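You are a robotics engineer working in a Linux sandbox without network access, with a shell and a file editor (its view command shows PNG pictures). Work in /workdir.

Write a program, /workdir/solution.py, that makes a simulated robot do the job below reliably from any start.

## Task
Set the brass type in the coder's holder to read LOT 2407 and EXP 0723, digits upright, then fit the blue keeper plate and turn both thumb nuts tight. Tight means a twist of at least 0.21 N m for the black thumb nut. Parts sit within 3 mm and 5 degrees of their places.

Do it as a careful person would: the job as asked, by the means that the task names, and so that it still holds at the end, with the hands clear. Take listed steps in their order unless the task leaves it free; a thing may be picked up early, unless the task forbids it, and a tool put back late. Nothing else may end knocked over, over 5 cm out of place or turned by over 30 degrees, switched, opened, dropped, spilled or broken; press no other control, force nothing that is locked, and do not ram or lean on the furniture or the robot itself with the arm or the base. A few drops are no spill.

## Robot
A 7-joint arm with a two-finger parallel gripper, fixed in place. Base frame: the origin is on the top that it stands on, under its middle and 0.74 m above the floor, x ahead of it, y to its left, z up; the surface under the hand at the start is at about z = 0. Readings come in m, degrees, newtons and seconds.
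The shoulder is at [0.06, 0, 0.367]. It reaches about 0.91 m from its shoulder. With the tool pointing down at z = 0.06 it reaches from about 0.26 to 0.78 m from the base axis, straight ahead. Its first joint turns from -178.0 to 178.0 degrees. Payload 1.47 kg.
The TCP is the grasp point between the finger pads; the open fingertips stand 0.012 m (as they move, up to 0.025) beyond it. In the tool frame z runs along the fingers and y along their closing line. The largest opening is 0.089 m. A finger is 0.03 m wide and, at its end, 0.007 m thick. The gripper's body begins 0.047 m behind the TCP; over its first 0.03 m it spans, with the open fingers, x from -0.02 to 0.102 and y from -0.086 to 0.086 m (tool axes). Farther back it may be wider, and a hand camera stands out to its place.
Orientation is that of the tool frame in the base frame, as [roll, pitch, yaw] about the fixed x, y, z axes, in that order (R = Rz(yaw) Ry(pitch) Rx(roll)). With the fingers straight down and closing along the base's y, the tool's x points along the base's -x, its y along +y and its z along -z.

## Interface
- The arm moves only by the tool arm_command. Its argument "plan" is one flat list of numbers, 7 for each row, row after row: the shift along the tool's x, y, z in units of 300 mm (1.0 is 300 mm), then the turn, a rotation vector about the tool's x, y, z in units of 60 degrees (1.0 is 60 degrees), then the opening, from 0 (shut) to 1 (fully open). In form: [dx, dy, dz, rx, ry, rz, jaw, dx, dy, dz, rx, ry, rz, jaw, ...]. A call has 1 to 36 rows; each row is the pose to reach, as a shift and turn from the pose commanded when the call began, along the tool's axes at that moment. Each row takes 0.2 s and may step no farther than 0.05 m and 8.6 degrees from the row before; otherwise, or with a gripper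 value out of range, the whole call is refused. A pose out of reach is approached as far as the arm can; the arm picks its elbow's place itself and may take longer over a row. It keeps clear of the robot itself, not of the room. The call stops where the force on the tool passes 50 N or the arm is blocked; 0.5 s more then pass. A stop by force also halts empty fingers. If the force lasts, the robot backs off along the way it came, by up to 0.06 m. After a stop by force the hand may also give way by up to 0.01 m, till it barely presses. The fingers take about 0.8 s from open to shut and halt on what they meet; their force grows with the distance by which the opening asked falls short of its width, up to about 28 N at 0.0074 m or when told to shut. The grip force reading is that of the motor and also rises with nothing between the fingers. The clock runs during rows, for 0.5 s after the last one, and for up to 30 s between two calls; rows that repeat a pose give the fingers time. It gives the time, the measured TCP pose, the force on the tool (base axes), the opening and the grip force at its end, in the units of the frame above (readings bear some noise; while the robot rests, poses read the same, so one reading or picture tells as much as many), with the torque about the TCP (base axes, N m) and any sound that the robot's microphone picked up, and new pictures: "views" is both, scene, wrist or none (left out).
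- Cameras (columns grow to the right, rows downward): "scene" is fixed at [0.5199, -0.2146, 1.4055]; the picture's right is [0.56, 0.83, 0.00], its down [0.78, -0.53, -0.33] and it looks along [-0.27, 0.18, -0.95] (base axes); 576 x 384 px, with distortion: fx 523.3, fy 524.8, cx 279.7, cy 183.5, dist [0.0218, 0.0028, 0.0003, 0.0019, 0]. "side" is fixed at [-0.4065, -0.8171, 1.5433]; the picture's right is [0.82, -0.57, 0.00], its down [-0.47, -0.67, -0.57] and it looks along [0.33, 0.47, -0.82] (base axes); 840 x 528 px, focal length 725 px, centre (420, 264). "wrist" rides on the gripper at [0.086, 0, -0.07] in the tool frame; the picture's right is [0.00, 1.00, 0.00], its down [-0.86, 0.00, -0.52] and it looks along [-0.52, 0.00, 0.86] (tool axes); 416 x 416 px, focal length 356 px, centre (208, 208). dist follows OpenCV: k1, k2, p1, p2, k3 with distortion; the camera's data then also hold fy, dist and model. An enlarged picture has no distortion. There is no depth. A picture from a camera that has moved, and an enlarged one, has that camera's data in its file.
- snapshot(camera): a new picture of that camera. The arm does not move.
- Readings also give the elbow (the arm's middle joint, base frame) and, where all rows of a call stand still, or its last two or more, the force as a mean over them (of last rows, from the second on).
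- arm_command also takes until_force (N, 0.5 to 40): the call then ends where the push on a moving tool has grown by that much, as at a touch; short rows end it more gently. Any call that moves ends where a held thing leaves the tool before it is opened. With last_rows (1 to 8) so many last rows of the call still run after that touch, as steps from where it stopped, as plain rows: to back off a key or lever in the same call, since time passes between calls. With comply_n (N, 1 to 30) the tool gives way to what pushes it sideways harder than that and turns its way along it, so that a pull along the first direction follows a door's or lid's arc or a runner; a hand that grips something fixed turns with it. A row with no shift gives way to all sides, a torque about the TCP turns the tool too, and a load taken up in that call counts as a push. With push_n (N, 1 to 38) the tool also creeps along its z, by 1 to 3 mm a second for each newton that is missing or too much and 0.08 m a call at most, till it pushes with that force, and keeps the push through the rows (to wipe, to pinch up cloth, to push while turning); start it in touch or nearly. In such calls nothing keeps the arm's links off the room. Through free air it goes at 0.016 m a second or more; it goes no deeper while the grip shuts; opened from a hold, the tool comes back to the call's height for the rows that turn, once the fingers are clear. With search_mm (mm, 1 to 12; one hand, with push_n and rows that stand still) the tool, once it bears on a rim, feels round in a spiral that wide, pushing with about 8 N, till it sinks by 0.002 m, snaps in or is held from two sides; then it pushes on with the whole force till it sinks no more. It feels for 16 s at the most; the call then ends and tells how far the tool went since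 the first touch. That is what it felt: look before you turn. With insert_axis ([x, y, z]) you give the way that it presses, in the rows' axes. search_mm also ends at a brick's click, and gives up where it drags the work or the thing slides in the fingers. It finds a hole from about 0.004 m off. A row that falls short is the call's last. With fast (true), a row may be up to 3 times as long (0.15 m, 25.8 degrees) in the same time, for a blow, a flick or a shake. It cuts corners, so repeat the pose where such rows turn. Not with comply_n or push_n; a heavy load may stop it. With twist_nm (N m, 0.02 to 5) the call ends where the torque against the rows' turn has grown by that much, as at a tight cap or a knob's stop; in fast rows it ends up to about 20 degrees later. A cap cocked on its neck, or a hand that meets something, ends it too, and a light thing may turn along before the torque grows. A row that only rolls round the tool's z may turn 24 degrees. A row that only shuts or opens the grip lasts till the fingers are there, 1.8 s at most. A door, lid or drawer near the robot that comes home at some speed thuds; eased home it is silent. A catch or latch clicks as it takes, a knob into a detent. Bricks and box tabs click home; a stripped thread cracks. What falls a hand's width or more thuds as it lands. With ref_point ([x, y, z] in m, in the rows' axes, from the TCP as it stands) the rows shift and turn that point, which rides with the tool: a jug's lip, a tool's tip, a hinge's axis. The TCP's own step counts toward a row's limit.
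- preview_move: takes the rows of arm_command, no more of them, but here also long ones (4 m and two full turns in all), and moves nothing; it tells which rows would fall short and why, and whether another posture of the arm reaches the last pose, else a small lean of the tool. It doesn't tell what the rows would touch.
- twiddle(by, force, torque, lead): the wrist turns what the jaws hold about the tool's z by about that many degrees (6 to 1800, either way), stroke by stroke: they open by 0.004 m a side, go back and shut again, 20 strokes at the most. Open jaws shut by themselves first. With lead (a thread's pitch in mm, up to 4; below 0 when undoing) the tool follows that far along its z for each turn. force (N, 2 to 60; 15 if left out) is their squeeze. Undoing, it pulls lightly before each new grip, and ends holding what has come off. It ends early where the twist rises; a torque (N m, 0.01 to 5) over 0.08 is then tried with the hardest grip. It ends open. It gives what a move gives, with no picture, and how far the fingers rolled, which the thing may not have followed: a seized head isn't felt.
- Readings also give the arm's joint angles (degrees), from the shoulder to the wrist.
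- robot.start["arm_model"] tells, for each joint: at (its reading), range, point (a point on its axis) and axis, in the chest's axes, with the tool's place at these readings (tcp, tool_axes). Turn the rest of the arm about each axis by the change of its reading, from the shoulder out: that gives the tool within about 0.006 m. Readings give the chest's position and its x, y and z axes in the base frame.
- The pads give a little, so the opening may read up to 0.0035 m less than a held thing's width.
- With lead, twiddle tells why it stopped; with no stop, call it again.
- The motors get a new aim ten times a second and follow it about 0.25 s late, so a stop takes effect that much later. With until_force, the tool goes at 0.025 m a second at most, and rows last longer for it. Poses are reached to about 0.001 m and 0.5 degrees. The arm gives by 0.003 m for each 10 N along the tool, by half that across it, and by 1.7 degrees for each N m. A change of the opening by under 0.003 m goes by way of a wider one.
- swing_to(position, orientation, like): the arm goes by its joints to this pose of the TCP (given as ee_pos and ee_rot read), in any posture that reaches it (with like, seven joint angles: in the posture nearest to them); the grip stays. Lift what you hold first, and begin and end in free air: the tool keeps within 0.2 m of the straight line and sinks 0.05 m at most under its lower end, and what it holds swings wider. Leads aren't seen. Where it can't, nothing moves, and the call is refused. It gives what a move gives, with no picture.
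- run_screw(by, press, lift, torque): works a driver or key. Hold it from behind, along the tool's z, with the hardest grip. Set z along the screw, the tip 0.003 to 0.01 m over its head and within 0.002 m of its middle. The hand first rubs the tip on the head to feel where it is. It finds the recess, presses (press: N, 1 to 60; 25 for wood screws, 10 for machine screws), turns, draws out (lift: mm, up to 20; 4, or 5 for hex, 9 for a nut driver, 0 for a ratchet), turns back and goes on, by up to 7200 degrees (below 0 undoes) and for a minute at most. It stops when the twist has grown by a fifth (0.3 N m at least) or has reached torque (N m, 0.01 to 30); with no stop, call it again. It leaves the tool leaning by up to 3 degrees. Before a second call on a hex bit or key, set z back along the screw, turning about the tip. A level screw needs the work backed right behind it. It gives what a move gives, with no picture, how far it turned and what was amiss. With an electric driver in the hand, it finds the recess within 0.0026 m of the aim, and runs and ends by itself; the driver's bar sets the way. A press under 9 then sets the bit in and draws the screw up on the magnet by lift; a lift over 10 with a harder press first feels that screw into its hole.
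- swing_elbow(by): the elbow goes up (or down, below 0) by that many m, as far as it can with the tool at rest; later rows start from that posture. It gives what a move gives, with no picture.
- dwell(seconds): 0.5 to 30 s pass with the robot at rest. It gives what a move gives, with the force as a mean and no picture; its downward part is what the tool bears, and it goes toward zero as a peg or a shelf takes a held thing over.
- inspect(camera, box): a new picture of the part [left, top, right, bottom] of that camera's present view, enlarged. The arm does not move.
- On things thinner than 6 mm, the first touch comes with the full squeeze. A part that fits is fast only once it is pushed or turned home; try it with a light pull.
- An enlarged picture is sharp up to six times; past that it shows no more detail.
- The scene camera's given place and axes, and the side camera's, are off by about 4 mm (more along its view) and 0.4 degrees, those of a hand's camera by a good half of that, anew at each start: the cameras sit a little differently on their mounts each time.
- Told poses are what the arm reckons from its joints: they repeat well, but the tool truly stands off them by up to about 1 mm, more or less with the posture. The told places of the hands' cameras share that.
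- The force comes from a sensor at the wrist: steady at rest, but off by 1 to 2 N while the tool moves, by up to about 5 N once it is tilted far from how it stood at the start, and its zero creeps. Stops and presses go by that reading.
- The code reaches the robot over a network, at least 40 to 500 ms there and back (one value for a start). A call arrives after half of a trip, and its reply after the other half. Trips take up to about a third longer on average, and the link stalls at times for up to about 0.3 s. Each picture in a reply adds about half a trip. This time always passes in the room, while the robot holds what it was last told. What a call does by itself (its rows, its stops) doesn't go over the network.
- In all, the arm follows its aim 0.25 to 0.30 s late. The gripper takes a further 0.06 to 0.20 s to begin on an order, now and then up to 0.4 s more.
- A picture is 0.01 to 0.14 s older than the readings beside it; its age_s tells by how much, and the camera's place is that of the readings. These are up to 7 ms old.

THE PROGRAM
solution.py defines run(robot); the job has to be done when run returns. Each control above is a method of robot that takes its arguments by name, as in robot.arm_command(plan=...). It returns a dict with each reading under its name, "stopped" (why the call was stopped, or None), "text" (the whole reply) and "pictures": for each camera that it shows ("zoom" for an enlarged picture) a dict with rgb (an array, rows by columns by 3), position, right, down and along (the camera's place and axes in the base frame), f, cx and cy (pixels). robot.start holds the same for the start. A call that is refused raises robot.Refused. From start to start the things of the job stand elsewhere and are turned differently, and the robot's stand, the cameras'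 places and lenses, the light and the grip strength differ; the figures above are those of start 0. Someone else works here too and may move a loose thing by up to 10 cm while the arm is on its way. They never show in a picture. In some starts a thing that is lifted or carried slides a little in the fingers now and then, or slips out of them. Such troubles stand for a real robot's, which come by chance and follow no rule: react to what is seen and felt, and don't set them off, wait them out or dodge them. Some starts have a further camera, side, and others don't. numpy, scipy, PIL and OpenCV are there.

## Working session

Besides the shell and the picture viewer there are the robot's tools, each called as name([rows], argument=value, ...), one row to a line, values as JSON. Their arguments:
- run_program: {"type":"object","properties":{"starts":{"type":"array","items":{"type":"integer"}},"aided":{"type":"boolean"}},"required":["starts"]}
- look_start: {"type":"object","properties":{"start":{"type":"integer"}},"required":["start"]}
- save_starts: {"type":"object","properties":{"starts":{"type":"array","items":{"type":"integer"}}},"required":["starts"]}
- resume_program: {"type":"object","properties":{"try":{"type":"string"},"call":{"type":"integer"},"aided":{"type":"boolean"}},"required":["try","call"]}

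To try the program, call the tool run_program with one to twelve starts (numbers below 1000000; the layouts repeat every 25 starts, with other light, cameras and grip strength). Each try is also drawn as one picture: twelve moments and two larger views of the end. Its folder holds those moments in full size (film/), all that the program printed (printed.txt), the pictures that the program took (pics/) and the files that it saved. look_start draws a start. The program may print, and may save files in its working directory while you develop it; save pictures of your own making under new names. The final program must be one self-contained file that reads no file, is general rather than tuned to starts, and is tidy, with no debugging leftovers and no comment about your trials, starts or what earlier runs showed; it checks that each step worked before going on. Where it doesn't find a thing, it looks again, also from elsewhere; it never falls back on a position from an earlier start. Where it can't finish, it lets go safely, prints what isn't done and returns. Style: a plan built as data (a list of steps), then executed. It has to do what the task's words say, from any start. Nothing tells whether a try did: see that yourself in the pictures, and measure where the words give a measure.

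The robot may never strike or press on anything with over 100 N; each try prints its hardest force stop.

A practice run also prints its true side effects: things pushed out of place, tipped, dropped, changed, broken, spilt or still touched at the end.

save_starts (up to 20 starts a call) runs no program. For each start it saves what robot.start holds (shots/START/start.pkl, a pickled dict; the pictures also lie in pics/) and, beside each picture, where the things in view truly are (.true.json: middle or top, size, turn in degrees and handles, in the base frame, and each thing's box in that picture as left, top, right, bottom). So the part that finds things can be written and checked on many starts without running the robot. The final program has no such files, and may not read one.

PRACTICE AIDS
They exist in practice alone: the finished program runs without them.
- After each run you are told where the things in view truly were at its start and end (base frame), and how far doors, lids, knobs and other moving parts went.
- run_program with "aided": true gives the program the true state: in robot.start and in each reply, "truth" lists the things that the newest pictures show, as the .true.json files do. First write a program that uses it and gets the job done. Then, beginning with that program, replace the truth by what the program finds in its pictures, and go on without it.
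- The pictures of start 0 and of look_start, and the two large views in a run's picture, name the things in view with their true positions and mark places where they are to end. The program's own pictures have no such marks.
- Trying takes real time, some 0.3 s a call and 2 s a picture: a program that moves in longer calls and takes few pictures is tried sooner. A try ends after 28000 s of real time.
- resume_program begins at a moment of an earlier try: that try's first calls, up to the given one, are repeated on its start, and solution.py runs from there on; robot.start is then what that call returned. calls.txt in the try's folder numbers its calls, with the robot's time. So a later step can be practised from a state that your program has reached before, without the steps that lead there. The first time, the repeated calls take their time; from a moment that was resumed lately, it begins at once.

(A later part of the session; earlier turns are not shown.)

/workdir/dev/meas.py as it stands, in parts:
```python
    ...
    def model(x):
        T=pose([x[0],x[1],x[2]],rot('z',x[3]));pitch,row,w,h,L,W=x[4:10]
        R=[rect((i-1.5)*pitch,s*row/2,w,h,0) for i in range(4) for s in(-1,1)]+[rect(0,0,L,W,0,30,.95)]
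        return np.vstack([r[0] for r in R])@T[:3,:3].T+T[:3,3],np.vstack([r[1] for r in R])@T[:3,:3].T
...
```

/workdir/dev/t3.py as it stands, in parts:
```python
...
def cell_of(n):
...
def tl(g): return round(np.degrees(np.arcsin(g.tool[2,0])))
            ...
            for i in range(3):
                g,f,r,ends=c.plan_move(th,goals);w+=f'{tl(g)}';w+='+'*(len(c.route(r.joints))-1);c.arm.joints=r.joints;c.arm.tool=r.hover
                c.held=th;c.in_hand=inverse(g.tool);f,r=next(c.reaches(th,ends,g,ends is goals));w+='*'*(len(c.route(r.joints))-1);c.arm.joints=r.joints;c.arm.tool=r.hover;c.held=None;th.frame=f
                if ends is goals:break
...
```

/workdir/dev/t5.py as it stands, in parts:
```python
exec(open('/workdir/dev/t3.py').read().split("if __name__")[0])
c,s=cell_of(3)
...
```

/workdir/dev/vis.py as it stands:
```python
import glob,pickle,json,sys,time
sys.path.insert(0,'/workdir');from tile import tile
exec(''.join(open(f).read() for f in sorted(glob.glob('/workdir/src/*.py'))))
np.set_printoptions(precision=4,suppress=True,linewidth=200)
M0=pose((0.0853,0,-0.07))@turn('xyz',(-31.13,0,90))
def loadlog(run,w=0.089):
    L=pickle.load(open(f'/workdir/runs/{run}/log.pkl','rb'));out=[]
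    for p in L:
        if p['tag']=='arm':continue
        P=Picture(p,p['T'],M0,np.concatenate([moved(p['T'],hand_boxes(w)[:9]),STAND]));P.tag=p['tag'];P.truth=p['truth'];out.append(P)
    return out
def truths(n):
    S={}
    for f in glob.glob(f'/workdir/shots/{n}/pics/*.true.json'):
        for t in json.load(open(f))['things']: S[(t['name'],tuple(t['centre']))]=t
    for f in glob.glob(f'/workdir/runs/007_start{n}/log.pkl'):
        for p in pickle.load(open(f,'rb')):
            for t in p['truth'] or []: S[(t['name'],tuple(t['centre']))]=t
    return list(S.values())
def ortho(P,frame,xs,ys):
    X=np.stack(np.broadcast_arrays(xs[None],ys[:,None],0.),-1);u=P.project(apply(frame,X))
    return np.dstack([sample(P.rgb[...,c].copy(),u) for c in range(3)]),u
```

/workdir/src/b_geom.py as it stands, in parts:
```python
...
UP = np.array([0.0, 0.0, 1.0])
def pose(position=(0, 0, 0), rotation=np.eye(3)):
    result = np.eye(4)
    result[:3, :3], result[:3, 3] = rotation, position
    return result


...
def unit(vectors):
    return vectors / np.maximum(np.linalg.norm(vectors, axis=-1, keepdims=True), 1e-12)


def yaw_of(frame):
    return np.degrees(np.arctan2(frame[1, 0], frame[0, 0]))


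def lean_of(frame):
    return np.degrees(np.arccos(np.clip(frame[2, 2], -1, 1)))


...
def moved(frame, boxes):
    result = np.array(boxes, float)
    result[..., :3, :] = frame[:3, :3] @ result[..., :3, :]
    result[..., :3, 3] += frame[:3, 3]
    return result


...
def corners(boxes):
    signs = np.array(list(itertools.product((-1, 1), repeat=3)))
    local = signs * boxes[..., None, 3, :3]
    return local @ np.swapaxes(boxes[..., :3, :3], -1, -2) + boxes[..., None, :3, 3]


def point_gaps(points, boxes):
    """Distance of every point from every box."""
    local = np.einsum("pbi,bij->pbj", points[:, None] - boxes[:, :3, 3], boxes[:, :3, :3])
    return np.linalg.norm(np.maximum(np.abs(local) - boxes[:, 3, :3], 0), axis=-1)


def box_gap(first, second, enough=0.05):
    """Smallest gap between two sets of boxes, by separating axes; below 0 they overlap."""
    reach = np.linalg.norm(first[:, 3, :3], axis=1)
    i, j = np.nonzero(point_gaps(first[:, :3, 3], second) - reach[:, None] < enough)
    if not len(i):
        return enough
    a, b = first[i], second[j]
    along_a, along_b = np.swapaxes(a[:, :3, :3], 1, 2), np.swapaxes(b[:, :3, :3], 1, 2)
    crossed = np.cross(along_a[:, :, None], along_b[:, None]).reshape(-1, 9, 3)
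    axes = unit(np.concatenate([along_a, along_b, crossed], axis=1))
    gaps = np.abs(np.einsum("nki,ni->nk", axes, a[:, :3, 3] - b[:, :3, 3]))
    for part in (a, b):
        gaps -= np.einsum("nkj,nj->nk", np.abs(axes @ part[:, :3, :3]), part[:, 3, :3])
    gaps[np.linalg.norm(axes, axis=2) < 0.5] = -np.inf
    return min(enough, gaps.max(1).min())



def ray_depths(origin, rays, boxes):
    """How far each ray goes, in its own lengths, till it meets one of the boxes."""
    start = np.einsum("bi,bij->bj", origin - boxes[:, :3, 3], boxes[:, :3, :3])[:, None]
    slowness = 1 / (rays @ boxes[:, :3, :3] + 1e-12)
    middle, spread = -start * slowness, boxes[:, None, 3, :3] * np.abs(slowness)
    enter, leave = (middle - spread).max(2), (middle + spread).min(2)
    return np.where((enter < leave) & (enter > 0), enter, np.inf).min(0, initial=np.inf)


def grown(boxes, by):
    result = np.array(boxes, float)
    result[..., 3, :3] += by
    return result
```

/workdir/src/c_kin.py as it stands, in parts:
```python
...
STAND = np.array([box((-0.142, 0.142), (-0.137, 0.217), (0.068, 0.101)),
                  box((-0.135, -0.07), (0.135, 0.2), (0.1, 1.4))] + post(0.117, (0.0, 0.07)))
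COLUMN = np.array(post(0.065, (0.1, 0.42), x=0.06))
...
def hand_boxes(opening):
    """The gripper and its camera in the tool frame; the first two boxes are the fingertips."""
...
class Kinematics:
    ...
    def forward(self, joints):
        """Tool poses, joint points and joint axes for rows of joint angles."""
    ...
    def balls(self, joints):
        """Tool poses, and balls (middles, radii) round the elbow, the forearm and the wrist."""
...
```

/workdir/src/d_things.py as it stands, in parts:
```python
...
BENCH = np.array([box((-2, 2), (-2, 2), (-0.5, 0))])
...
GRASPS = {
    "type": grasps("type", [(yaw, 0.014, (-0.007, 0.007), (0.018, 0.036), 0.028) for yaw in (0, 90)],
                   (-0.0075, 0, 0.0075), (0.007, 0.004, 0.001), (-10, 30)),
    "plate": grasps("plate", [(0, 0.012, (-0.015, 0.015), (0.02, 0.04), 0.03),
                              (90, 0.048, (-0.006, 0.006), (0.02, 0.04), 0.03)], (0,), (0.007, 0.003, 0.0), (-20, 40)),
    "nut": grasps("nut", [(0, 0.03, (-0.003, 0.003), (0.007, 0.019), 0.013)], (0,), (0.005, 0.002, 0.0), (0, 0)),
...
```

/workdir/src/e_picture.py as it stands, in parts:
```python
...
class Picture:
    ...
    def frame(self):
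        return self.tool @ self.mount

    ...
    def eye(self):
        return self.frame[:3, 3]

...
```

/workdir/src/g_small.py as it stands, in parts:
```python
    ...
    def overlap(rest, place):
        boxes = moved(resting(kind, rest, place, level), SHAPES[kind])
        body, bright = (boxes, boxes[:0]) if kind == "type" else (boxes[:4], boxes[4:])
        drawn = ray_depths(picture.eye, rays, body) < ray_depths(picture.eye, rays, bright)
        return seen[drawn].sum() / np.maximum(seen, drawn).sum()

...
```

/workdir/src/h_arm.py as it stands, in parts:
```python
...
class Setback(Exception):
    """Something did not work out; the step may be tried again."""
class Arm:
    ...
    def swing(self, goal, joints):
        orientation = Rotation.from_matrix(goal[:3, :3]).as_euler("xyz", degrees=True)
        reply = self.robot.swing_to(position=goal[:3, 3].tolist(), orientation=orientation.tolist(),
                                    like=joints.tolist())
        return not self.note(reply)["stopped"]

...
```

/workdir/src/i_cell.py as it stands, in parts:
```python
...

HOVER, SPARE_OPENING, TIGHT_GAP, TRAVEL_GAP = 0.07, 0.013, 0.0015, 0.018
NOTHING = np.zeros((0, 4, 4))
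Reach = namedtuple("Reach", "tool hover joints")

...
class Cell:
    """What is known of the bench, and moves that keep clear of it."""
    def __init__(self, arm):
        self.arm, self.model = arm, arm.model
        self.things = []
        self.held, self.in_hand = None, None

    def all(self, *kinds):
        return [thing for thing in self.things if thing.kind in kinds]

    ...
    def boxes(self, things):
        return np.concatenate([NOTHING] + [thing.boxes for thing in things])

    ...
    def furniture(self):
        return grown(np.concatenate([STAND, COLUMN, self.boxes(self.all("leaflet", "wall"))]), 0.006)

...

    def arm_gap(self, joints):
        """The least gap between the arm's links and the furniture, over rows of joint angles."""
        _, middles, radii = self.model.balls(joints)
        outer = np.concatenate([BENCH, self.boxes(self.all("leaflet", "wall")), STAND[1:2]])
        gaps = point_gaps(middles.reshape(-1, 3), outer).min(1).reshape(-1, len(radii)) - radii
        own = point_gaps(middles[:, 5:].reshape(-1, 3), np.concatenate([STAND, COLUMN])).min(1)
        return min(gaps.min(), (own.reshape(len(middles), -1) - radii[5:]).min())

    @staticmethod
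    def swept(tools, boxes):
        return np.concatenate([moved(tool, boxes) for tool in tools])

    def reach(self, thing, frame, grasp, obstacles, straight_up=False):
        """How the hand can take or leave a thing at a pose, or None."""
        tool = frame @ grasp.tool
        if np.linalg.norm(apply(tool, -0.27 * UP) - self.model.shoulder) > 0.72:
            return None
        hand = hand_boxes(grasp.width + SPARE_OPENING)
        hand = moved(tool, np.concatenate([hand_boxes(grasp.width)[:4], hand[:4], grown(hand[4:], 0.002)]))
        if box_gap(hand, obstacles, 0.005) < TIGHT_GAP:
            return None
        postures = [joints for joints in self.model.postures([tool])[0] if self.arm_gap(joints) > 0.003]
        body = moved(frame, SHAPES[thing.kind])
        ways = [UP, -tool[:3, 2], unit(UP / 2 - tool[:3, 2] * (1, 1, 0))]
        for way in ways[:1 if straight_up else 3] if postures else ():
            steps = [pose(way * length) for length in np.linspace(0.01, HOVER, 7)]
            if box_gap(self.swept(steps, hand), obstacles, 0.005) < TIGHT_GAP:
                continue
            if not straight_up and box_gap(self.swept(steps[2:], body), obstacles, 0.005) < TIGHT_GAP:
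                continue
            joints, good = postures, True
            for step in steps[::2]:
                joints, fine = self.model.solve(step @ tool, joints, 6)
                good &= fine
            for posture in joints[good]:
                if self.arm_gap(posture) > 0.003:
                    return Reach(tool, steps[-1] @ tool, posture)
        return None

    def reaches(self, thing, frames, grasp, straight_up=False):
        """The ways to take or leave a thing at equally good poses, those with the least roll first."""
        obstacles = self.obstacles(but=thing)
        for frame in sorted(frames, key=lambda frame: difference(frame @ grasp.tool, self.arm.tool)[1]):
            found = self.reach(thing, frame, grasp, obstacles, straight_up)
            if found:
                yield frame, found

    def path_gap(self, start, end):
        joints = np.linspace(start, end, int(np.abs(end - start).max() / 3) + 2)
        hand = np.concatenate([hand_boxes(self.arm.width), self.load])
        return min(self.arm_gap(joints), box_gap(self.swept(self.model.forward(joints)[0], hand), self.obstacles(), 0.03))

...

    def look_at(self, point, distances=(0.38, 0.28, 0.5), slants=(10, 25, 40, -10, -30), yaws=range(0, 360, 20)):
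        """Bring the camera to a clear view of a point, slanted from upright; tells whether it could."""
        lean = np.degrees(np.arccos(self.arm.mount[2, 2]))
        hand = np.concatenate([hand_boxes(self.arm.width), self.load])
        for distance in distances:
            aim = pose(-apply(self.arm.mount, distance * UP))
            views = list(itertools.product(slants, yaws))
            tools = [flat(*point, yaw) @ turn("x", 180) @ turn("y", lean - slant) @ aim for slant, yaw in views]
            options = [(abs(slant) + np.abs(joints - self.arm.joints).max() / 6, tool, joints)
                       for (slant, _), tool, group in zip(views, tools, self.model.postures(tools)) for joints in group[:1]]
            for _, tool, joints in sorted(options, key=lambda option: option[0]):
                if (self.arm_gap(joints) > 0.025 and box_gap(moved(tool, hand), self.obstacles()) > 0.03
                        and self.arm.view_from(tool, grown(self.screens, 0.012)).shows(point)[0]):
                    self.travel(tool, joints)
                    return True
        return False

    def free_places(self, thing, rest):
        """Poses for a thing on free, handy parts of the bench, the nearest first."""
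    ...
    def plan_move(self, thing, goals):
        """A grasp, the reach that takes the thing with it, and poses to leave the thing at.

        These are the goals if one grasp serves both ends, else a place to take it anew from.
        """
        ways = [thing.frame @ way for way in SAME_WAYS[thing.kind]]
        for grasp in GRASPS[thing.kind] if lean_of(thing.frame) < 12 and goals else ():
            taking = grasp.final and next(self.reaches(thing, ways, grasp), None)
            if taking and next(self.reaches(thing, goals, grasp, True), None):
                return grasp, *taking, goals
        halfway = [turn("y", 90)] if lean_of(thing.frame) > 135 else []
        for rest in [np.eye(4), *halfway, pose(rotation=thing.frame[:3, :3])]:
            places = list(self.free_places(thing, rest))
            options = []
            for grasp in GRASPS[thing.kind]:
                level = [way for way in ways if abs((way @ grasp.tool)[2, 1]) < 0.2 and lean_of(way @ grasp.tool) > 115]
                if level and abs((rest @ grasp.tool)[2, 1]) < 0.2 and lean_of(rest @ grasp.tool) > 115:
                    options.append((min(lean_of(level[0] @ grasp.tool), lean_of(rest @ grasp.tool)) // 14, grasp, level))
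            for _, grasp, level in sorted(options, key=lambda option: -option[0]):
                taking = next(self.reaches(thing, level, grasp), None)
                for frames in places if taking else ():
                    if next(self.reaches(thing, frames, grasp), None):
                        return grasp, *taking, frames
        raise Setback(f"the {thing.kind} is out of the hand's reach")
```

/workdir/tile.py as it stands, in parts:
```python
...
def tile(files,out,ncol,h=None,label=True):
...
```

View /workdir/pics/stand.png

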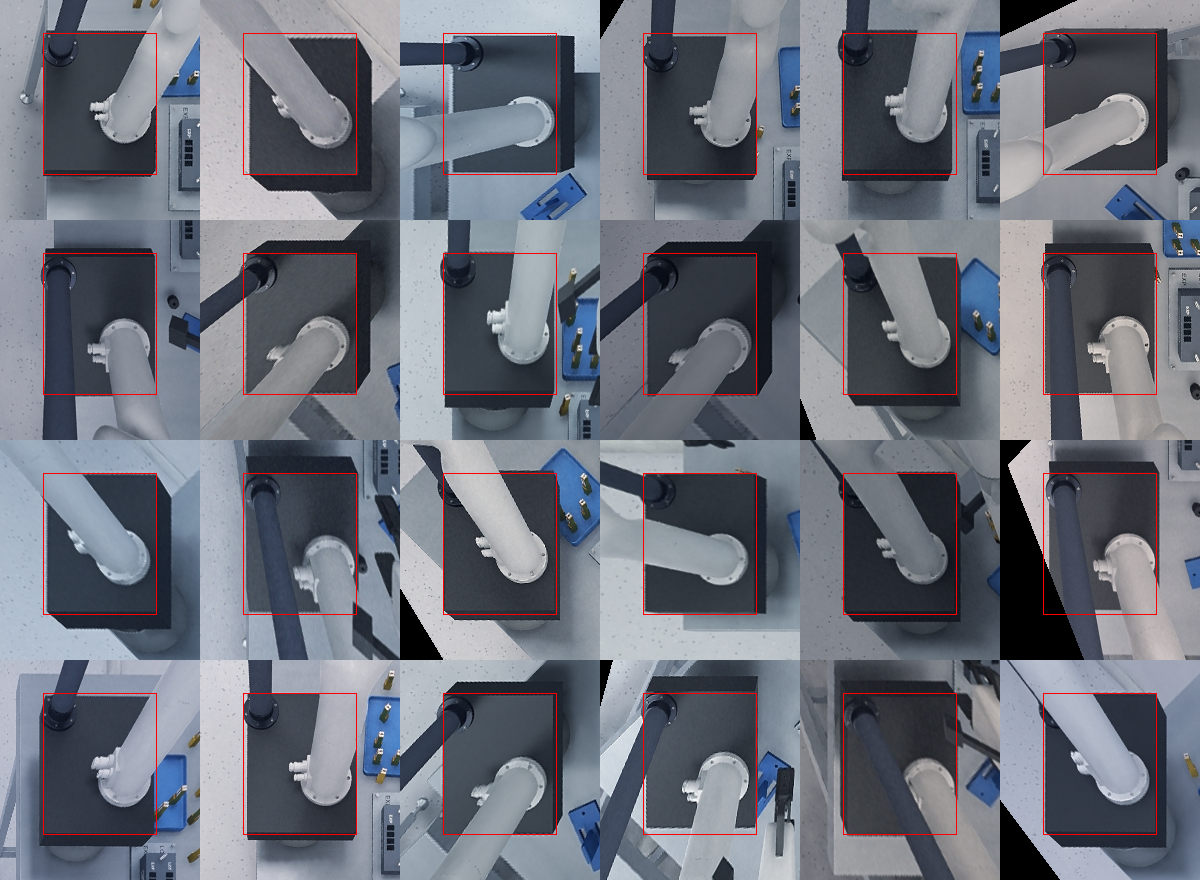

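```bash
cd /workdir; python3 - <<'E'
import re
p='src/b_geom.py';s=open(p).read()
a=s.index('def box_gap(');b=s.index('def ray_depths')
s=s[:a]+'''def box_gaps(first, second, enough=0.05):
    """The gap from each of the first boxes to the second set, by separating axes; below 0 they overlap."""
    result = np.full(len(first), enough)
    reach = np.linalg.norm(first[:, 3, :3], axis=1)
    i, j = np.nonzero(point_gaps(first[:, :3, 3], second) - reach[:, None] < enough)
    a, b = first[i], second[j]
    along_a, along_b = np.swapaxes(a[:, :3, :3], 1, 2), np.swapaxes(b[:, :3, :3], 1, 2)
    crossed = np.cross(along_a[:, :, None], along_b[:, None]).reshape(-1, 9, 3)
    axes = unit(np.concatenate([along_a, along_b, crossed], axis=1))
    gaps = np.abs(np.einsum("nki,ni->nk", axes, a[:, :3, 3] - b[:, :3, 3]))
    for part in (a, b):
        gaps -= np.einsum("nkj,nj->nk", np.abs(axes @ part[:, :3, :3]), part[:, 3, :3])
    gaps[np.linalg.norm(axes, axis=2) < 0.5] = -np.inf
    np.minimum.at(result, i, gaps.max(1))
    return result


def box_gap(first, second, enough=0.05):
    return box_gaps(first, second, enough).min()


'''+s[b:]
open(p,'w').write(s)

p='src/i_cell.py';s=open(p).read()
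s=s.replace('''        return grown(np.concatenate([STAND, COLUMN, self.boxes(self.all("leaflet", "wall"))]), 0.006)''',
'''        return np.concatenate([grown(STAND, 0.001), COLUMN, grown(self.boxes(self.all("leaflet", "wall")), 0.006)])''')
a=s.index('    def arm_gap(');b=s.index('    @staticmethod\n    def swept')
s=s[:a]+'''    def arm_gaps(self, joints):
        """The gap between the arm's links and the furniture, for each row of joint angles."""
        _, middles, radii = self.model.balls(joints)
        outer = np.concatenate([BENCH, self.boxes(self.all("leaflet", "wall")), STAND[1:2]])
        gaps = point_gaps(middles.reshape(-1, 3), outer).min(1).reshape(len(middles), -1) - radii
        own = point_gaps(middles[:, 5:].reshape(-1, 3), np.concatenate([STAND, COLUMN])).min(1)
        return np.minimum(gaps.min(1), (own.reshape(len(middles), -1) - radii[5:]).min(1))

    def room(self, joints):
        """The gap round the arm, the hand and its load, for each row of joint angles."""
        hand = self.swept(self.model.forward(joints)[0], np.concatenate([hand_boxes(self.arm.width), self.load]))
        above = corners(hand)[..., 2].min(1) - CLUTTER_HEIGHT
        gaps = np.minimum(box_gaps(hand, self.obstacles(), 0.03), np.maximum(above, above / 10))
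        return np.minimum(self.arm_gaps(joints), gaps.reshape(len(np.atleast_2d(joints)), -1).min(1))

'''+s[b:]
s=s.replace("if self.arm_gap(joints) > 0.003]","if self.arm_gaps(joints) > 0.003]").replace("if self.arm_gap(posture) > 0.003:","if self.arm_gaps(posture) > 0.003:")
a=s.index('    def reaches(');b=s.index('    def look_at(')
s=s[:a]+'''    def effort(self, joints):
        """How far off a posture is; one with the wrist turned over counts as far."""
        return np.abs((joints - self.arm.joints) * JOINT_WEIGHTS).max() + abs(joints[4]) + 30 * (abs(joints[6]) > 165)

    def best_reach(self, thing, frames, grasp, straight_up=False):
        """The easiest way to take or leave a thing at one of several equally good poses, or None."""
        obstacles = self.obstacles(but=thing)
        found = filter(None, (self.reach(thing, frame, grasp, obstacles, straight_up) for frame in frames))
        return min(found, key=lambda reach: self.effort(reach.joints), default=None)

    def route(self, end):
        """Postures that lead to the given one clear of everything, from trees of moves grown at both ends."""
        ends = np.array([self.arm.joints, end])
        least = np.minimum(self.room(ends), 0.6 * self.room(ends)) - 0.001

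        def span(a, b):
            return np.abs((a - b) * JOINT_WEIGHTS).max(-1)

        def clear(a, b):
            joints = np.linspace(a, b, int(span(a, b) / 2) + 2)
            wanted = np.minimum(TRAVEL_GAP, (least + 0.0006 * span(joints[:, None], ends)).min(1))
            return all((self.room(joints[k::4]) > wanted[k::4]).all() for k in range(min(4, len(joints))))

        trees = [[ends[0]]], [[ends[1]]]
        for attempt in range(600):
            tree, other = trees[attempt % 2], trees[1 - attempt % 2]
            if attempt:
                aim = ends[0] + self.random.random() * (ends[1] - ends[0]) + np.multiply(
                    (0, -25, 0, -25, 0, 0, 0) + self.random.normal(size=7) * (20, 15, 20, 15, 25, 25, 40), self.random.random() * 1.5)
                aim = np.clip(aim, self.model.low + 8, self.model.high - 8)
                path = min(tree, key=lambda path: span(path[-1], aim))
                aim = path[-1] + (aim - path[-1]) * min(1, self.random.uniform(8, 40) / span(path[-1], aim))
                if not clear(path[-1], aim):
                    continue
                tree.append(path + [aim])
            rest = min(other, key=lambda path: span(path[-1], tree[-1][-1]))
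            if clear(tree[-1][-1], rest[-1]):
                break
        else:
            raise Setback("there is no clear way for the arm")
        path = (tree[-1] + rest[::-1])[::-1 if attempt % 2 else 1]
        route, here = [], 0
        while here < len(path) - 1:
            there = next(k for k in range(len(path) - 1, here, -1) if k == here + 1 or clear(path[here], path[k]))
            route += list(np.linspace(path[here], path[there], int(span(path[here], path[there]) / 55) + 2)[1:])
            here = there
        return route

    def travel(self, goal, joints):
        route = self.route(joints)
        for tool, posture in zip([*self.model.forward(route)[0][:-1], goal], route):
            if not self.arm.swing(tool, posture):
                raise Setback("the arm was stopped on its way")

'''+s[b:]
s=s.replace('''HOVER, SPARE_OPENING, TIGHT_GAP, TRAVEL_GAP = 0.07, 0.013, 0.0015, 0.018
''','''HOVER, SPARE_OPENING, TIGHT_GAP, TRAVEL_GAP, CLUTTER_HEIGHT = 0.07, 0.013, 0.0015, 0.018, 0.042
JOINT_WEIGHTS = np.array([1, 1, 1, 1, 0.6, 0.6, 0.3])
''').replace('"tool hover joints")','"frame tool hover joints")').replace("return Reach(tool,","return Reach(frame, tool,")
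s=s.replace('''        self.held, self.in_hand = None, None
''','''        self.held, self.in_hand = None, None
        self.random = np.random.default_rng(0)
''')
s=s.replace('''(self.arm_gap(joints) > 0.025 and box_gap(moved(tool, hand), self.obstacles()) > 0.03
                        and self.arm''','''(self.room(joints) > 0.025
                        and self.arm''').replace('''        hand = np.concatenate([hand_boxes(self.arm.width), self.load])
        for distance''','''        for distance''')
s=s.replace('''grasp.final and next(self.reaches(thing, ways, grasp), None)
            if taking and next(self.reaches(thing, goals, grasp, True), None):
                return grasp, *taking, goals''','''grasp.final and self.best_reach(thing, ways, grasp)
            if taking and self.best_reach(thing, goals, grasp, True):
                return grasp, taking, goals''')
s=s.replace('''next(self.reaches(thing, level, grasp), None)''','self.best_reach(thing, level, grasp)').replace('''next(self.reaches(thing, frames, grasp), None):
                        return grasp, *taking, frames''','''self.best_reach(thing, frames, grasp):
                        return grasp, taking, frames''')
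open(p,'w').write(s)
p='dev/t3.py';s=open(p).read()
s=s.replace("g,f,r,ends=c.plan_move(th,goals);w+=f'{tl(g)}'","g,r,ends=c.plan_move(th,goals);w+=f'{tl(g)}'+'F'*int(abs(r.joints[4])>70)").replace("f,r=next(c.reaches(th,ends,g,ends is goals));","r=c.best_reach(th,ends,g,ends is goals);f=r.frame;w+='f'*int(abs(r.joints[4])>70);")
open(p,'w').write(s)
E
python3 -W ignore dev/t3.py $(seq 0 12) > /tmp/a.txt 2>&1 & python3 -W ignore dev/t3.py $(seq 13 24) > /tmp/b.txt 2>&1; wait; cat /tmp/a.txt /tmp/b.txt
```

```text
import 1.4853785037994385 {'type': (752, 86), 'plate': (108, 21), 'nut': (87, 3)}
0 0.62 [ 0.2749 -0.045 ] 0 | 0 | 0+* | 0+* | 0+f**** | 0+++f*** | 0++++f* | 0+f* | 0+f** | 0+f* | 0+ 3.4
1 0.84 [ 0.5795 -0.1964] 0* | 0 | 0F+* | 0+* | 0 | 0 | 0+* | 0F+* | 30* | 10>0 | 0+ 4.4
2 0.8 [ 0.3453 -0.272 ] 0* | 0+* | 0+* | 10+>0+ | 0+* | 0 | 20+* | 0+ | 0+* | 0F+* | 0 4.0
3 0.83 [ 0.2725 -0.1375] 0* | 0+* | 0+* | 0+* | -30++>0f** |  FAIL the type is out of the hand's reach [ 0.156 -0.044] | -10F**>0 | 0+* | 0+** | 0f* | 0+ 6.2
4 0.82 [ 0.276  -0.0513] 0+* | 0 | 0* | 0+* | 0+f*** | 0+++f** | 0+f* | 0++f** | 0+f** | 0++f* | 0+ 4.7
5 0.8 [ 0.251  -0.2755] 0+* | 0+ | 10+>0* | 0 | 0+* | 0 | 0+* | 0+* | 0 | 10F++**>0 | 0F+* 5.7
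6 0.72 [0.2786 0.2486] 0 | 0+* | 10+* | 0+>0+ | 0++* | 0+ | 0+* | 0 | 0+* | 0 | 0F+* 4.2
7 0.86 [0.4385 0.0511] 0+* | 0+* | 0++** | 0+* | 0+* | 20+*>0+* | 20+>0+* | 0+* | 0+*** | 0F+* | 0 5.3
8 0.81 [ 0.27   -0.1562] 0 | 0+* | 0+* | 0++* | 0F++*>0f*** | 0++ | 0+* | 0 | 0+* | 0f** | 0+ 4.8
9 0.79 [0.4418 0.0538] 10+* | 40+*>0* | 0 | 0 | 0 | 0+* | 0+* | 0 | 0** | -10F++**>0 | 0 4.3
10 0.86 [0.3764 0.0201] 0 | 0+* | 0 | 0 | 0+* | 0+** | 0F+**>0 | 0 | 0+* | 0 | 0 4.4
11 0.86 [ 0.2775 -0.0439] 0+ | 0 | 0+* | 0+* | 0f*** | 0+++f**** | 30F++++**>0f* | 0+f** | 0++f*** | 0+f* | 0+ 6.3
12 0.8 [ 0.5146 -0.1255] 0+* | 0* | 0+ | 0 | 0 | 0+* | 0+* | 0+* | 0+* | 0* | 10+>0 4.3
import 1.486569881439209 {'type': (752, 86), 'plate': (108, 21), 'nut': (87, 3)}
13 0.79 [0.271  0.1465] 0+* | 0 | 0+* | 0+* | 0+* | 0 | 0 | 0+++f*** | 0+* | 0 | 0F+f* 2.7
14 0.84 [0.3351 0.0435] 0 | 0 | 0+* | 0 | 0 | 0+* | 0++* | 0+ | 0+* | 0 | 0 3.3
15 0.85 [0.4978 0.2165] 0 | 0+* | 0+* | 0 | 0 | 0 | 0 | 0* | 20+*>0 | 0+* | 0+ 5.1
16 0.84 [ 0.5136 -0.2027] 0 | 0* | -90F+++**>90>90>LOOP | 0+** | 0F++** | 0 | 0 | 10 | 20+* | 0 | 0 6.5
17 0.88 [0.273  0.2485] 0 | 0 | 0+ | 10+>0* | 0+* | 0+* | 0+* | 0 | 0+* | 0 | 0F+* 3.8
18 0.88 [ 0.225  -0.1956] 20++**** | 10++>0* | 0+* | 0* | 0++f**** | 0+++* | 0+* | 0+* | 0 | 0f* | 0+ 7.7
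19 0.61 [ 0.2765 -0.0976] 0 | 0+* | 0+* | 0 | 0F+f | 0+f* | 0+f* | 0+* | 0+* | 0f* | 0++ 3.6
20 0.8 [0.4343 0.0548] 0+* | 0+ | 0+* | 0+* | 0+* | 30+*>0+ | 0 | 0+* | 0+* | 0 | 0F+* 3.9
21 0.85 [0.3687 0.0522] 10+** | 0+* | 0+* | 0+* | 0 | 0+* | 10+>0* | 0+* | 20F++****>0** | 0 | 0F+* 5.7
22 0 [0.2784 0.2131] 0+* | 0+ | 30++*>0* | 0+* | 0+* | 0* | 0+* | 10+++>0* | 0+* | 0 | 0 4.2
23 0.81 [ 0.5079 -0.1203] 10+>0 | 10F++*>0* | 0 | 0+* | 0F+* | 0 | 0>0 | 0F++** | 20+* | 0* | 0 6.2
24 0.85 [0.2685 0.143 ] 0+ | 0+* | 0+ | 0* | 0 | 0 | 0+f* | 0+f* | 0++* | 0 | 0F+f* 3.0
```

```bash
cd /workdir; cat > dev/t5.py <<'E'
exec(open('/workdir/dev/t3.py').read().split("if __name__")[0])
c,s=cell_of(3)
th=min(c.all('type'),key=lambda t:t.frame[0,3]**2+t.frame[1,3]**2);print(th.frame[:3,3],yaw_of(th.frame))
obs=c.obstacles(but=th)
for g in GRASPS['type']:
    tool=th.frame@g.tool
    if lean_of(tool)<100: continue
    hand = hand_boxes(g.width + SPARE_OPENING)
    hand = moved(tool, np.concatenate([hand_boxes(g.width)[:4], hand[:4], grown(hand[4:], 0.002)]))
    gap=box_gap(hand,obs)
    if gap>0:
        print(round(180-lean_of(tool)),round(gap,4),box_gaps(hand,obs).round(3))
        for way in [UP, -tool[:3, 2], unit(UP / 2 - tool[:3, 2] * (1, 1, 0))]:
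            steps = [pose(way * length) for length in np.linspace(0.01, HOVER, 7)]
            print('   ',[round(box_gap(moved(s,hand),obs),4) for s in steps],[round(box_gap(moved(s,th.boxes),obs),4) for s in steps])
        print(c.reach(th,th.frame,g,obs) is not None)
E
python3 -W ignore dev/t5.py | sed 's/np.float64//g'
```

```text
import 1.2080574035644531 {'type': (752, 86), 'plate': (108, 21), 'nut': (87, 3)}
[ 0.156 -0.044  0.   ] -33.0
50 0.0001 [0.016 0.016 0.016 0.026 0.016 0.016 0.013 0.028 0.004 0.021 0.    0.021 0.016 0.02  0.019 0.05  0.029]
    [(0.0001), (0.0001), (-0.0061), (-0.0067), (-0.0067), (-0.0067), (-0.0015)] [(0.01), (0.011), (0.0033), (0.0033), (0.0017), (0.0017), (0.0017)]
    [(0.0065), (0.0129), (0.0151), (0.019), (0.0254), (0.0296), (0.031)] [(0.0064), (0.0129), (0.0193), (0.0197), (0.0261), (0.0246), (0.0182)]
    [(0.0071), (0.0141), (0.0184), (0.0214), (0.0241), (0.023), (0.0242)] [(0.0055), (0.0109), (0.0164), (0.0159), (0.0213), (0.021), (0.014)]
False
50 0.0041 [0.01  0.01  0.022 0.022 0.01  0.01  0.02  0.021 0.011 0.013 0.004 0.013 0.019 0.014 0.013 0.05  0.034]
    [(0.0041), (0.0041), (0.0008), (-0.0026), (-0.0026), (-0.0026), (-0.0015)] [(0.01), (0.011), (0.0033), (0.0033), (0.0017), (0.0017), (0.0017)]
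    [(0.0105), (0.0134), (0.0189), (0.0207), (0.0227), (0.0227), (0.0252)] [(0.0064), (0.0129), (0.0193), (0.0197), (0.0261), (0.0246), (0.0182)]
    [(0.0111), (0.011), (0.016), (0.0163), (0.0172), (0.0161), (0.0184)] [(0.0055), (0.0109), (0.0164), (0.0159), (0.0213), (0.021), (0.014)]
True
60 0.0013 [0.014 0.02  0.012 0.02  0.012 0.02  0.01  0.022 0.003 0.019 0.001 0.019 0.016 0.006 0.003 0.05  0.04 ]
    [(0.0013), (-0.0046), (-0.0103), (-0.0103), (-0.0103), (-0.0077), (-0.0034)] [(0.01), (0.011), (0.0033), (0.0033), (0.0017), (0.0017), (0.0017)]
    [(0.008), (0.0118), (0.0118), (0.0188), (0.0256), (0.0271), (0.0271)] [(0.005), (0.01), (0.015), (0.014), (0.019), (0.0196), (0.0123)]
    [(0.008), (0.0118), (0.0118), (0.0188), (0.0256), (0.0271), (0.0271)] [(0.005), (0.01), (0.015), (0.014), (0.019), (0.0196), (0.0123)]
False
60 0.0035 [0.014 0.02  0.012 0.02  0.012 0.021 0.01  0.023 0.005 0.019 0.003 0.019 0.018 0.007 0.004 0.05  0.042]
    [(0.0021), (-0.0046), (-0.0081), (-0.0081), (-0.0081), (-0.0051), (-0.0007)] [(0.01), (0.011), (0.0033), (0.0033), (0.0017), (0.0017), (0.0017)]
    [(0.0095), (0.0118), (0.0137), (0.0209), (0.0256), (0.0271), (0.0271)] [(0.005), (0.01), (0.015), (0.014), (0.019), (0.0196), (0.0123)]
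    [(0.0095), (0.0118), (0.0137), (0.0209), (0.0256), (0.0271), (0.0271)] [(0.005), (0.01), (0.015), (0.014), (0.019), (0.0196), (0.0123)]
True
```

```bash
cd /workdir; cat > dev/t5.py <<'E'
exec(open('/workdir/dev/t3.py').read().split("if __name__")[0])
old=Cell.plan_move
def pm(self,th,goals):
    try: r=old(self,th,goals)
    except Setback:
        obs=self.obstacles(but=th)
        for g in GRASPS['type']:
            if self.reach(th,th.frame,g,obs): print('can take',180-lean_of(th.frame@g.tool),[bool(self.best_reach(th,f,g)) for f in self.free_places(th,np.eye(4))])
        print([(t.digit,t.frame[:2,3]) for t in self.all('type')])
        raise
    if lean_of(th.frame)>20: print('lying',th.frame.round(2),'tool lean',lean_of(r[1].tool),r[2][0].round(2))
    return r
Cell.plan_move=pm
exec("if __name__"+open('/workdir/dev/t3.py').read().split("if __name__")[1])
E
python3 -W ignore dev/t5.py 3 16| sed 's/np.float64//g'
```

```text
import 1.204573392868042 {'type': (752, 86), 'plate': (108, 21), 'nut': (87, 3)}
[('0', array([ 0.2965, -0.1465])), ('0', array([ 0.2485, -0.1105])), ('2', array([ 0.2965, -0.1105])), ('2', array([0.169, 0.023])), ('3', array([0.356, 0.204])), ('4', array([ 0.2965, -0.1285])), ('7', array([ 0.2965, -0.1645])), ('7', array([ 0.156, -0.044]))]
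3 0.83 [ 0.2725 -0.1375] 0* | 0+* | 0+* | 0+* | -30++>0f** |  FAIL the type is out of the hand's reach [ 0.156 -0.044] | -10F**>0 | 0+* | 0+** | 0f* | 0+ 5.7
lying [[-0.57 -0.09 -0.81  0.23]
 [-0.82  0.06  0.57  0.12]
 [ 0.    0.99 -0.1   0.01]
 [ 0.    0.    0.    1.  ]] tool lean 174.0 [[-0.57 -0.09 -0.81  0.28]
 [-0.82  0.06  0.57  0.23]
 [ 0.    0.99 -0.1   0.01]
 [ 0.    0.    0.    1.  ]]
lying [[ 0.82 -0.06 -0.57  0.28]
 [-0.57 -0.09 -0.81  0.26]
 [ 0.    0.99 -0.1   0.01]
 [ 0.    0.    0.    1.  ]] tool lean 174.0 [[ 0.82 -0.06 -0.57  0.28]
 [-0.57 -0.09 -0.81  0.26]
 [ 0.    0.99 -0.1   0.01]
 [ 0.    0.    0.    1.  ]]
lying [[ 0.82 -0.06 -0.57  0.28]
 [-0.57 -0.09 -0.81  0.26]
 [ 0.    0.99 -0.1   0.01]
 [ 0.    0.    0.    1.  ]] tool lean 174.0 [[ 0.82 -0.06 -0.57  0.28]
 [-0.57 -0.09 -0.81  0.26]
 [ 0.    0.99 -0.1   0.01]
 [ 0.    0.    0.    1.  ]]
16 0.84 [ 0.5136 -0.2027] 0 | 0* | -90F+++**>90>90>LOOP | 0+** | 0F++** | 0 | 0 | 10 | 20+* | 0 | 0 6.3
```

```bash
cd /workdir
grep -l 'az' dev/e*.py; cat dev/lib0.py; cat dev/e3.py | head -70; cat dev/t1.py; cat dev/t2.py
```

```text
dev/e2.py
import numpy as np, cv2, pickle, time
from scipy.spatial.transform import Rotation as Ro
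np.set_printoptions(precision=4,suppress=True,linewidth=200)
def pose(p=(0,0,0),R=np.eye(3)):
    T=np.eye(4);T[:3,:3]=R;T[:3,3]=p;return T
def rot(axis,deg):
    return Ro.from_euler(axis,deg,degrees=True).as_matrix()
def down(p,yaw,tilt=0):
    "tool x (camera side) points along yaw"
    return pose(p,rot('z',yaw)@rot('x',180)@rot('y',tilt))
class Kin:
    def __init__(s,start):
        m=start['arm_model'];c=np.array(start['chest position'])
        s.P=np.array(m['point'])+c;s.A=np.array(m['axis']);s.A/=np.linalg.norm(s.A,axis=1)[:,None]
        s.at=np.array(m['at']);s.lo,s.hi=np.array(m['range']).T
        s.T=pose(np.array(m['tcp'])+c,np.array(m['tool_axes']).T)
    def fk(s,q):
        q=np.atleast_2d(q);n=len(q);R=np.tile(np.eye(3),(n,1,1));t=np.zeros((n,3));P=[];A=[]
        for i in range(7):
            P.append(R@s.P[i]+t);A.append(R@s.A[i])
            r=Ro.from_rotvec(np.radians(q[:,i]-s.at[i])[:,None]*s.A[i]).as_matrix()
            t=t+np.einsum('nij,nj->ni',R,s.P[i]-r@s.P[i]);R=R@r
        T=np.tile(np.eye(4),(n,1,1));T[:,:3,:3]=R;T[:,:3,3]=t
        return T@s.T,np.stack(P,1),np.stack(A,1)
    def ik(s,T,q,it=60,pull=0.2):
        q=np.atleast_2d(q).astype(float).copy()
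        for k in range(it):
            F,P,A=s.fk(q)
            e=np.hstack([T[...,:3,3]-F[:,:3,3],0.3*Ro.from_matrix(T[...,:3,:3]@F[:,:3,:3].transpose(0,2,1)).as_rotvec()])
            J=np.concatenate([np.cross(A,F[:,None,:3,3]-P),0.3*A],2).transpose(0,2,1)
            Ji=J.transpose(0,2,1)@np.linalg.inv(J@J.transpose(0,2,1)+1e-4*np.eye(6))
            z=np.zeros_like(q);z[:,2]=-np.radians(q[:,2])*(pull if k<it-10 else 0)
            d=z+np.einsum('nij,nj->ni',Ji,e-np.einsum('nij,nj->ni',J,z))
            d/=np.maximum(1,np.abs(d).max(1)/0.3)[:,None]
            q=np.clip(q+np.degrees(d),s.lo+1,s.hi-1)
        return q,np.linalg.norm(e,axis=1)
class Arm:
    def __init__(s,robot):
        s.r=robot;s.k=Kin(robot.start);s.take(robot.start);s.jaw=1;s.log=[]
    def take(s,r):
        s.last=r;s.T=pose(r['ee_pos'],Ro.from_euler('xyz',r['ee_rot'],degrees=True).as_matrix());s.q=np.array(r['joint angles']);return r
    def show(s,tag=''):
        r=s.last;print(tag,'t',r['time_s'],r['ee_pos'],r['ee_rot'],'q',r['joint angles'],'F',r['ft_force'],r['torque'],'w',r['gripper_width'],r['grip_force'],r['stopped'],[l for l in r['text'].split('\n') if l.split(':')[0] not in ('time_s','ee_pos','ee_rot','ft_force','torque','gripper_width','grip_force','joint angles','elbow','chest position','chest axes')])
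    def swing(s,T,q=None):
        if q is None:
            a=np.degrees(np.arctan2(T[1,3],T[0,3]-.06))
            seeds=np.array([[a,0,0,125,0,55,j] for j in (-150,-50,50,150)])
            Q,e=s.k.ik(T,seeds);q=Q[np.argmin(e*1e4+abs(Q[:,4])*.01+abs(Q[:,6])*.001)]
            print('ik',q.round(1),e.min())
        return s.take(s.r.swing_to(position=T[:3,3].tolist(),orientation=Ro.from_matrix(T[:3,:3]).as_euler('xyz',degrees=True).tolist(),like=list(map(float,q))))
    def line(s,T,jaw=None,step=0.03,hold=0,**kw):
        if jaw is not None: s.jaw=jaw
        D=np.linalg.inv(s.T)@T;v=Ro.from_matrix(D[:3,:3]).as_rotvec(degrees=True)
        n=int(max(1,np.ceil(np.linalg.norm(D[:3,3])/step),np.ceil(np.linalg.norm(v)/8)))
        rows=[[*(D[:3,3]*k/n/.3),*(v*k/n/60),s.jaw] for k in range(1,n+1)]
        rows+=rows[-1:]*hold
        return s.take(s.r.arm_command(plan=[float(x) for r in rows for x in r],**kw))
    def grip(s,w,**kw):
        s.jaw=w/0.089
        return s.take(s.r.arm_command(plan=[0,0,0,0,0,0,s.jaw],**kw))
    def pic(s,cam='wrist',box=None,tag=''):
        r=s.r.snapshot(camera=cam) if box is None else s.r.inspect(camera=cam,box=[int(b) for b in box])
        p=r['pictures'][cam if box is None else 'zoom'];p['T']=s.T.copy();p['tag']=tag;p['truth']=r.get('truth');s.log.append(p);return p
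    def zoom(s,X,size,cam='wrist',tag=''):
        if cam=='wrist':
            C=s.T@pose([0.0855,0,-0.07],Ro.from_euler('xyz',[-31.13,0,90],degrees=True).as_matrix());f=356.5;c=np.array([208,208]);W=np.array([416,416])
        else:
            p=s.r.start['pictures'][cam];C=pose(p['position'],np.array([p['right'],p['down'],p['along']]).T);f=p['f'];c=np.array([p['cx'],p['cy']]);W=np.array(p['rgb'].shape[1::-1])
        x=C[:3,:3].T@(np.array(X)-C[:3,3]);u=c+f*x[:2]/x[2];h=min(max(35,f*size/2/x[2]),W.min()/2)
        u=np.clip(u,h,W-h)
        return s.pic(cam,[*(u-h),*(u+h)],tag)
    def save(s):
        pickle.dump(s.log,open('log.pkl','wb'))
def viewpose(X,dist,yaw,tilt=0):
    "tool pose whose camera axis goes through X"
    T=down([0,0,0],yaw,tilt);c=np.array([0.0855,0,-0.07])+dist*np.array([-0.517,0,0.856])
    T[:3,3]=np.array(X)-T[:3,:3]@c;return T
def project(p,X):
    x=(np.array(X)-p['position'])@np.array([p['right'],p['down'],p['along']]).T
    return np.stack([p['cx']+p['f']*x[...,0]/x[...,2],p['cy']+p.get('fy',p['f'])*x[...,1]/x[...,2]],-1)
def ray(p,u):
    u=np.array(u,float);d=np.stack([(u[...,0]-p['cx'])/p['f'],(u[...,1]-p['cy'])/p.get('fy',p['f']),np.ones(u.shape[:-1])],-1)
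    return d@np.array([p['right'],p['down'],p['along']])
def onplane(p,u,z):
    d=ray(p,u);return p['position']+d*((z-p['position'][2])/d[...,2])[...,None]
def run(robot):
    a=Arm(robot)
    def sh(tag):
        r=a.last;print(tag,r['time_s'],r['ee_pos'],r['ee_rot'],'F',r['ft_force'],r['torque'],'w',r['gripper_width'],r['grip_force'],r['stopped'],[l for l in r['text'].split('\n') if l.split(':')[0] not in ('time_s','ee_pos','ee_rot','ft_force','torque','gripper_width','grip_force','joint angles','elbow','chest position','chest axes','mean force') and 'joints allow' not in l])
    def up(T,z): return pose([0,0,z])@T
    H=pose([0.5845,-0.1936,0],rot('z',-44.5))
    P=pose([0.447,-0.259,0],rot('z',63))
    G=down([0.0075,0,0.046],0)
    a.swing(up(P@G,0.25));a.swing(up(P@G,0.06));a.grip(0.03)
    a.zoom(P[:3,3]+[0,0,.025],0.06)
    a.line(P@G,step=0.015,until_force=8);sh('down')
    a.grip(0);sh('shut')
    a.line(up(P@G,0.08));sh('lift')
    a.zoom((a.T@[-.0075,0,.025,1])[:3],0.05)
    a.pic()
    S=H@pose([0.027,0.024,0.014])
    a.swing(up(S@G,0.07));sh('over')
    a.line(up(S@G,0.019));sh('hover')
    a.zoom((a.T@[-.0075,0,.03,1])[:3],0.07)
    a.line(up(S@G,-0.004),step=0.002,until_force=5);sh('insert')
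    a.zoom((a.T@[-.0075,0,.025,1])[:3],0.07)
    a.grip(0.028);sh('open')
    a.line(up(a.T,0.06));sh('up')
    a.zoom(S[:3,3]+[0,0,.025],0.06)
    # plate
    P=pose([0.765,-0.407,0],rot('z',-42))
    G=down([0,0,0.02],0,25)@pose([0,0,-0.022])
    a.line(up(a.T,0.1))
    a.swing(up(P@G,0.08));sh('over plate')
    a.zoom(P[:3,3],0.2)
    a.line(P@G,step=0.015,until_force=8);sh('down')
    a.grip(0);sh('shut')
    a.line(up(P@G,0.09));sh('lift')
    a.pic()
    S=H@pose([0,0,0.03])
    a.swing(up(S@G,0.07));sh('over')
    a.line(up(S@G,0.024));sh('hover')
    a.pic()
    a.line(up(S@G,-0.004),step=0.002,until_force=6);sh('insert')
    a.pic()
    a.grip(0.028);sh('open')
    a.line(up(a.T,0.12));sh('up')
    a.zoom(S[:3,3],0.2)
    # nut
    P=pose([0.551,-0.487,0],rot('z',-44.5))
    G=down([0,0,0.007+0.0235],0)
    a.grip(0.046)
    a.swing(up(P@G,0.08));sh('over nut')
    a.line(P@G,step=0.015,until_force=8);sh('down')
    a.grip(0);sh('shut')
    a.line(up(P@G,0.1));sh('lift')
    a.zoom((a.T@[0,0,.02,1])[:3],0.06)
    S=H@pose([0.072,0,0.035])
    a.swing(up(S@G,0.05));sh('over')
    a.line(up(S@G,0.016));sh('hover')
    a.zoom((a.T@[0,0,.025,1])[:3],0.07)
    a.line(up(S@G,-0.004),step=0.002,until_force=5);sh('insert')
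    a.zoom((a.T@[0,0,.025,1])[:3],0.07)
    for k in range(3):
        a.take(robot.twiddle(by=720,lead=1.25,torque=0.3));sh('tw')
        a.zoom((a.T@[0,0,.025,1])[:3],0.07)
    a.jaw=0.046/0.089
    a.line(up(a.T,0.1));sh('up')
    a.save()
exec(open('/workdir/dev/vis.py').read())
HH={16:(.510,-.192,-45),18:(.224,-.199,-90),3:(.278,-.1525,-90),9:(.443,.054,-135),22:(.273,.2475,-90),5:(.250,-.2755,180)}
names='zero one two three four five six seven eight'.split()
for n,h in HH.items():
    H=flat(h[0],h[1],0,h[2]);L=loadlog(f'007_start{n}');W=[P for P in L if P.tag=='wide'];T=truths(n)
    F=locate(W,LEAFLET_PATTERN)[1]
    for P in W: P.screens=np.concatenate([P.screens,Thing('leaflet',F).boxes]);del P.clear
    for kind,tn in (('type','brass'),('nut','nut')):
        S=[]
        for P in W:
            for s in spots(P,kind):
                l=apply(inverse(H),s)
                if abs(l[0])<.66 and abs(l[1])<.39 and all(np.linalg.norm(s-o)>.015 for o in S):S.append(s)
        TT=[t for t in T if tn in t['name']]
        print(n,kind,len(S),'truth',len(TT),'missed',[t['centre'] for t in TT if min(np.linalg.norm(s[:2]-t['centre'][:2]) for s in S)>.015])
    o=[];t0=time.time()
    for P in L:
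        if 'brass' in P.tag:
            R=read_labels(P,UP*.037,[UP],(.003,.003,.004,2,2,10));c=P.on_plane(P.size/2,.018*UP)
            t=min([t for t in T if t['name']==P.tag],key=lambda t:np.linalg.norm(c[:2]-t['centre'][:2]))
            r=[r for r in R if np.linalg.norm(r[1][:2,3]-t['centre'][:2])<.015]
            o.append(f"{names.index(P.tag.split()[-1])}:"+(f"{r[0][0]} {digit_match(P,r[0][1]@shift(z=.036))[1]:.2f} z{r[0][1][2,3]*1e3:.0f} y{wrap(yaw_of(r[0][1])-t['yaw']):.0f}" if r else 'NONE'))
            if not r:
                F,q=fit_outline(P,'type',c,0);o.append(f'outline {q:.2f} {lean_of(F) if q else 0:.0f} {t["centre"]} {t["tilt"]}')
        if 'nut' in P.tag:
            c=P.on_plane(P.size/2,.01*UP);t=min([t for t in T if t['name']==P.tag],key=lambda t:np.linalg.norm(c[:2]-t['centre'][:2]))
            F,q=fit_outline(P,'nut',np.array(t['centre']),0);o.append(f"nut {q:.2f} lean {lean_of(F):.0f} {((F[:2,3]-t['centre'][:2])*1e3).round()}" if q else 'nut NONE')
    print('  ',' | '.join(o),round(time.time()-t0,1))
exec(open('/workdir/dev/vis.py').read())
L=loadlog('008_start1')
def scr(P,w): P.screens=moved(P.tool,hand_boxes(w)[:9]);return P
def show(tag,P,F,q=''):
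    D=inverse(P.tool)@F;print(tag,'world',F[:3,3]*1e3,round(yaw_of(F),1),'lean',round(lean_of(F),1),'tool',(D[:3,3]*1e3).round(2),Rotation.from_matrix((D@turn('x',180))[:3,:3]).as_rotvec(degrees=True).round(1),q)
for i,w in ((0,.03),(1,.014),(3,.014),(4,.014),(5,.028)):
    P=scr(L[i],w);pt=apply(P.tool,(0,0,.01)) if w<.02 else UP*(.036 if i==0 else .05)
    for d,F in read_labels(P,pt,[UP],(.003,.003,.003,4,4,4)):show(f'type{i} {d}',P,F)
for P in loadlog('010_start1'):
    for d,F in read_labels(scr(P,.014),apply(P.tool,(0,0,.012)),[UP],(.003,.003,.003,4,4,4)):show(f'type {d}',P,F)
for i,w,F in ((6,.028,flat(.765,-.407,0,-42)),(7,.012,None),(8,.012,None),(10,.028,flat(.584,-.194,.03,-45))):
    P=scr(L[i],w)
    if F is None:F=P.tool@inverse(shift(z=.02)@turn('x',180)@turn('y',25)@shift(z=-.022))
    show('plate',P,*fit_plate(P,F,(.004,.004,.004,3,3,3),(.005,.003,.0015,.001)))
for i in (11,12,13,14,15,16):
    P=scr(L[i],.03 if i<14 else .045);show('nut',P,*fit_nut(P,P.tool@shift(z=.0305)@turn('x',180),(.003,.003,.003,4,4,.1)))
```

```bash
cd /workdir; cat dev/e2.py | head -50; python3 -W ignore - <<'E'
exec(open('/workdir/dev/vis.py').read())
L=loadlog('007_start3');W=[P for P in L if P.tag=='wide']
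tile([P.rgb.astype(np.uint8) for P in W[::-1]],'/workdir/pics/w.png',4,h=300)
for P in W: print(P.tool[:3,3],yaw_of(P.tool),lean_of(P.tool),P.eye)
E
```

```text
def run(robot):
    a=Arm(robot)
    a.line(pose(a.T[:3,3]*[1,1,0]+[0,0,0.40],a.T[:3,:3]))
    az=np.degrees(np.arctan2(a.T[1,3],a.T[0,3]-.06))
    A=[-90,-60,-30,0,30,60,90]
    if az>0:A=A[::-1]
    seen=set()
    for az in A:
        T=down([0,0,0],az+192,16);c=np.array([.06+.26*np.cos(np.radians(az)),.26*np.sin(np.radians(az)),.62])
        T[:3,3]=c-T[:3,:3]@[.0855,0,-.07]
        try: a.swing(T)
        except robot.Refused as e: print(az,e);continue
        p=a.pic(tag='wide')
        for t in p['truth']:
            k=(t['name'],tuple(t['centre']));u=project(p,t['centre'])
            if k in seen or abs(u[0]-208)>135 or 'lea' in t['name'] or 'tray' in t['name']:continue
            seen.add(k);a.zoom(t['centre'],0.22 if 'plate' in t['name'] else 0.05,tag=t['name'])
    a.zoom([0,0,.4],.9,'side','arm')
    a.log[-1]['q']=a.q
    a.save()
[ 0.0729 -0.3218  0.5288] 101.8 163.89999999999998 [ 0.0601 -0.2606  0.6197]
[ 0.2327 -0.2719  0.529 ] 132.1 164.19969160987046 [ 0.1905 -0.2251  0.6196]
[ 0.3453 -0.1489  0.5287] 162.0 163.89969766108854 [ 0.2858 -0.1297  0.6196]
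[0.3816 0.0132 0.5294] -167.9 163.9996956685738 [ 0.3203 -0.0001  0.6202]
[0.3313 0.1724 0.529 ] -138.2 163.89969766108842 [0.2846 0.1308 0.6199]
[0.2086 0.2855 0.5286] -108.19999999999999 163.7972968674455 [0.1888 0.2264 0.6196]
[0.046  0.3215 0.529 ] -78.0 163.79729686744548 [0.0586 0.2604 0.62  ]
```

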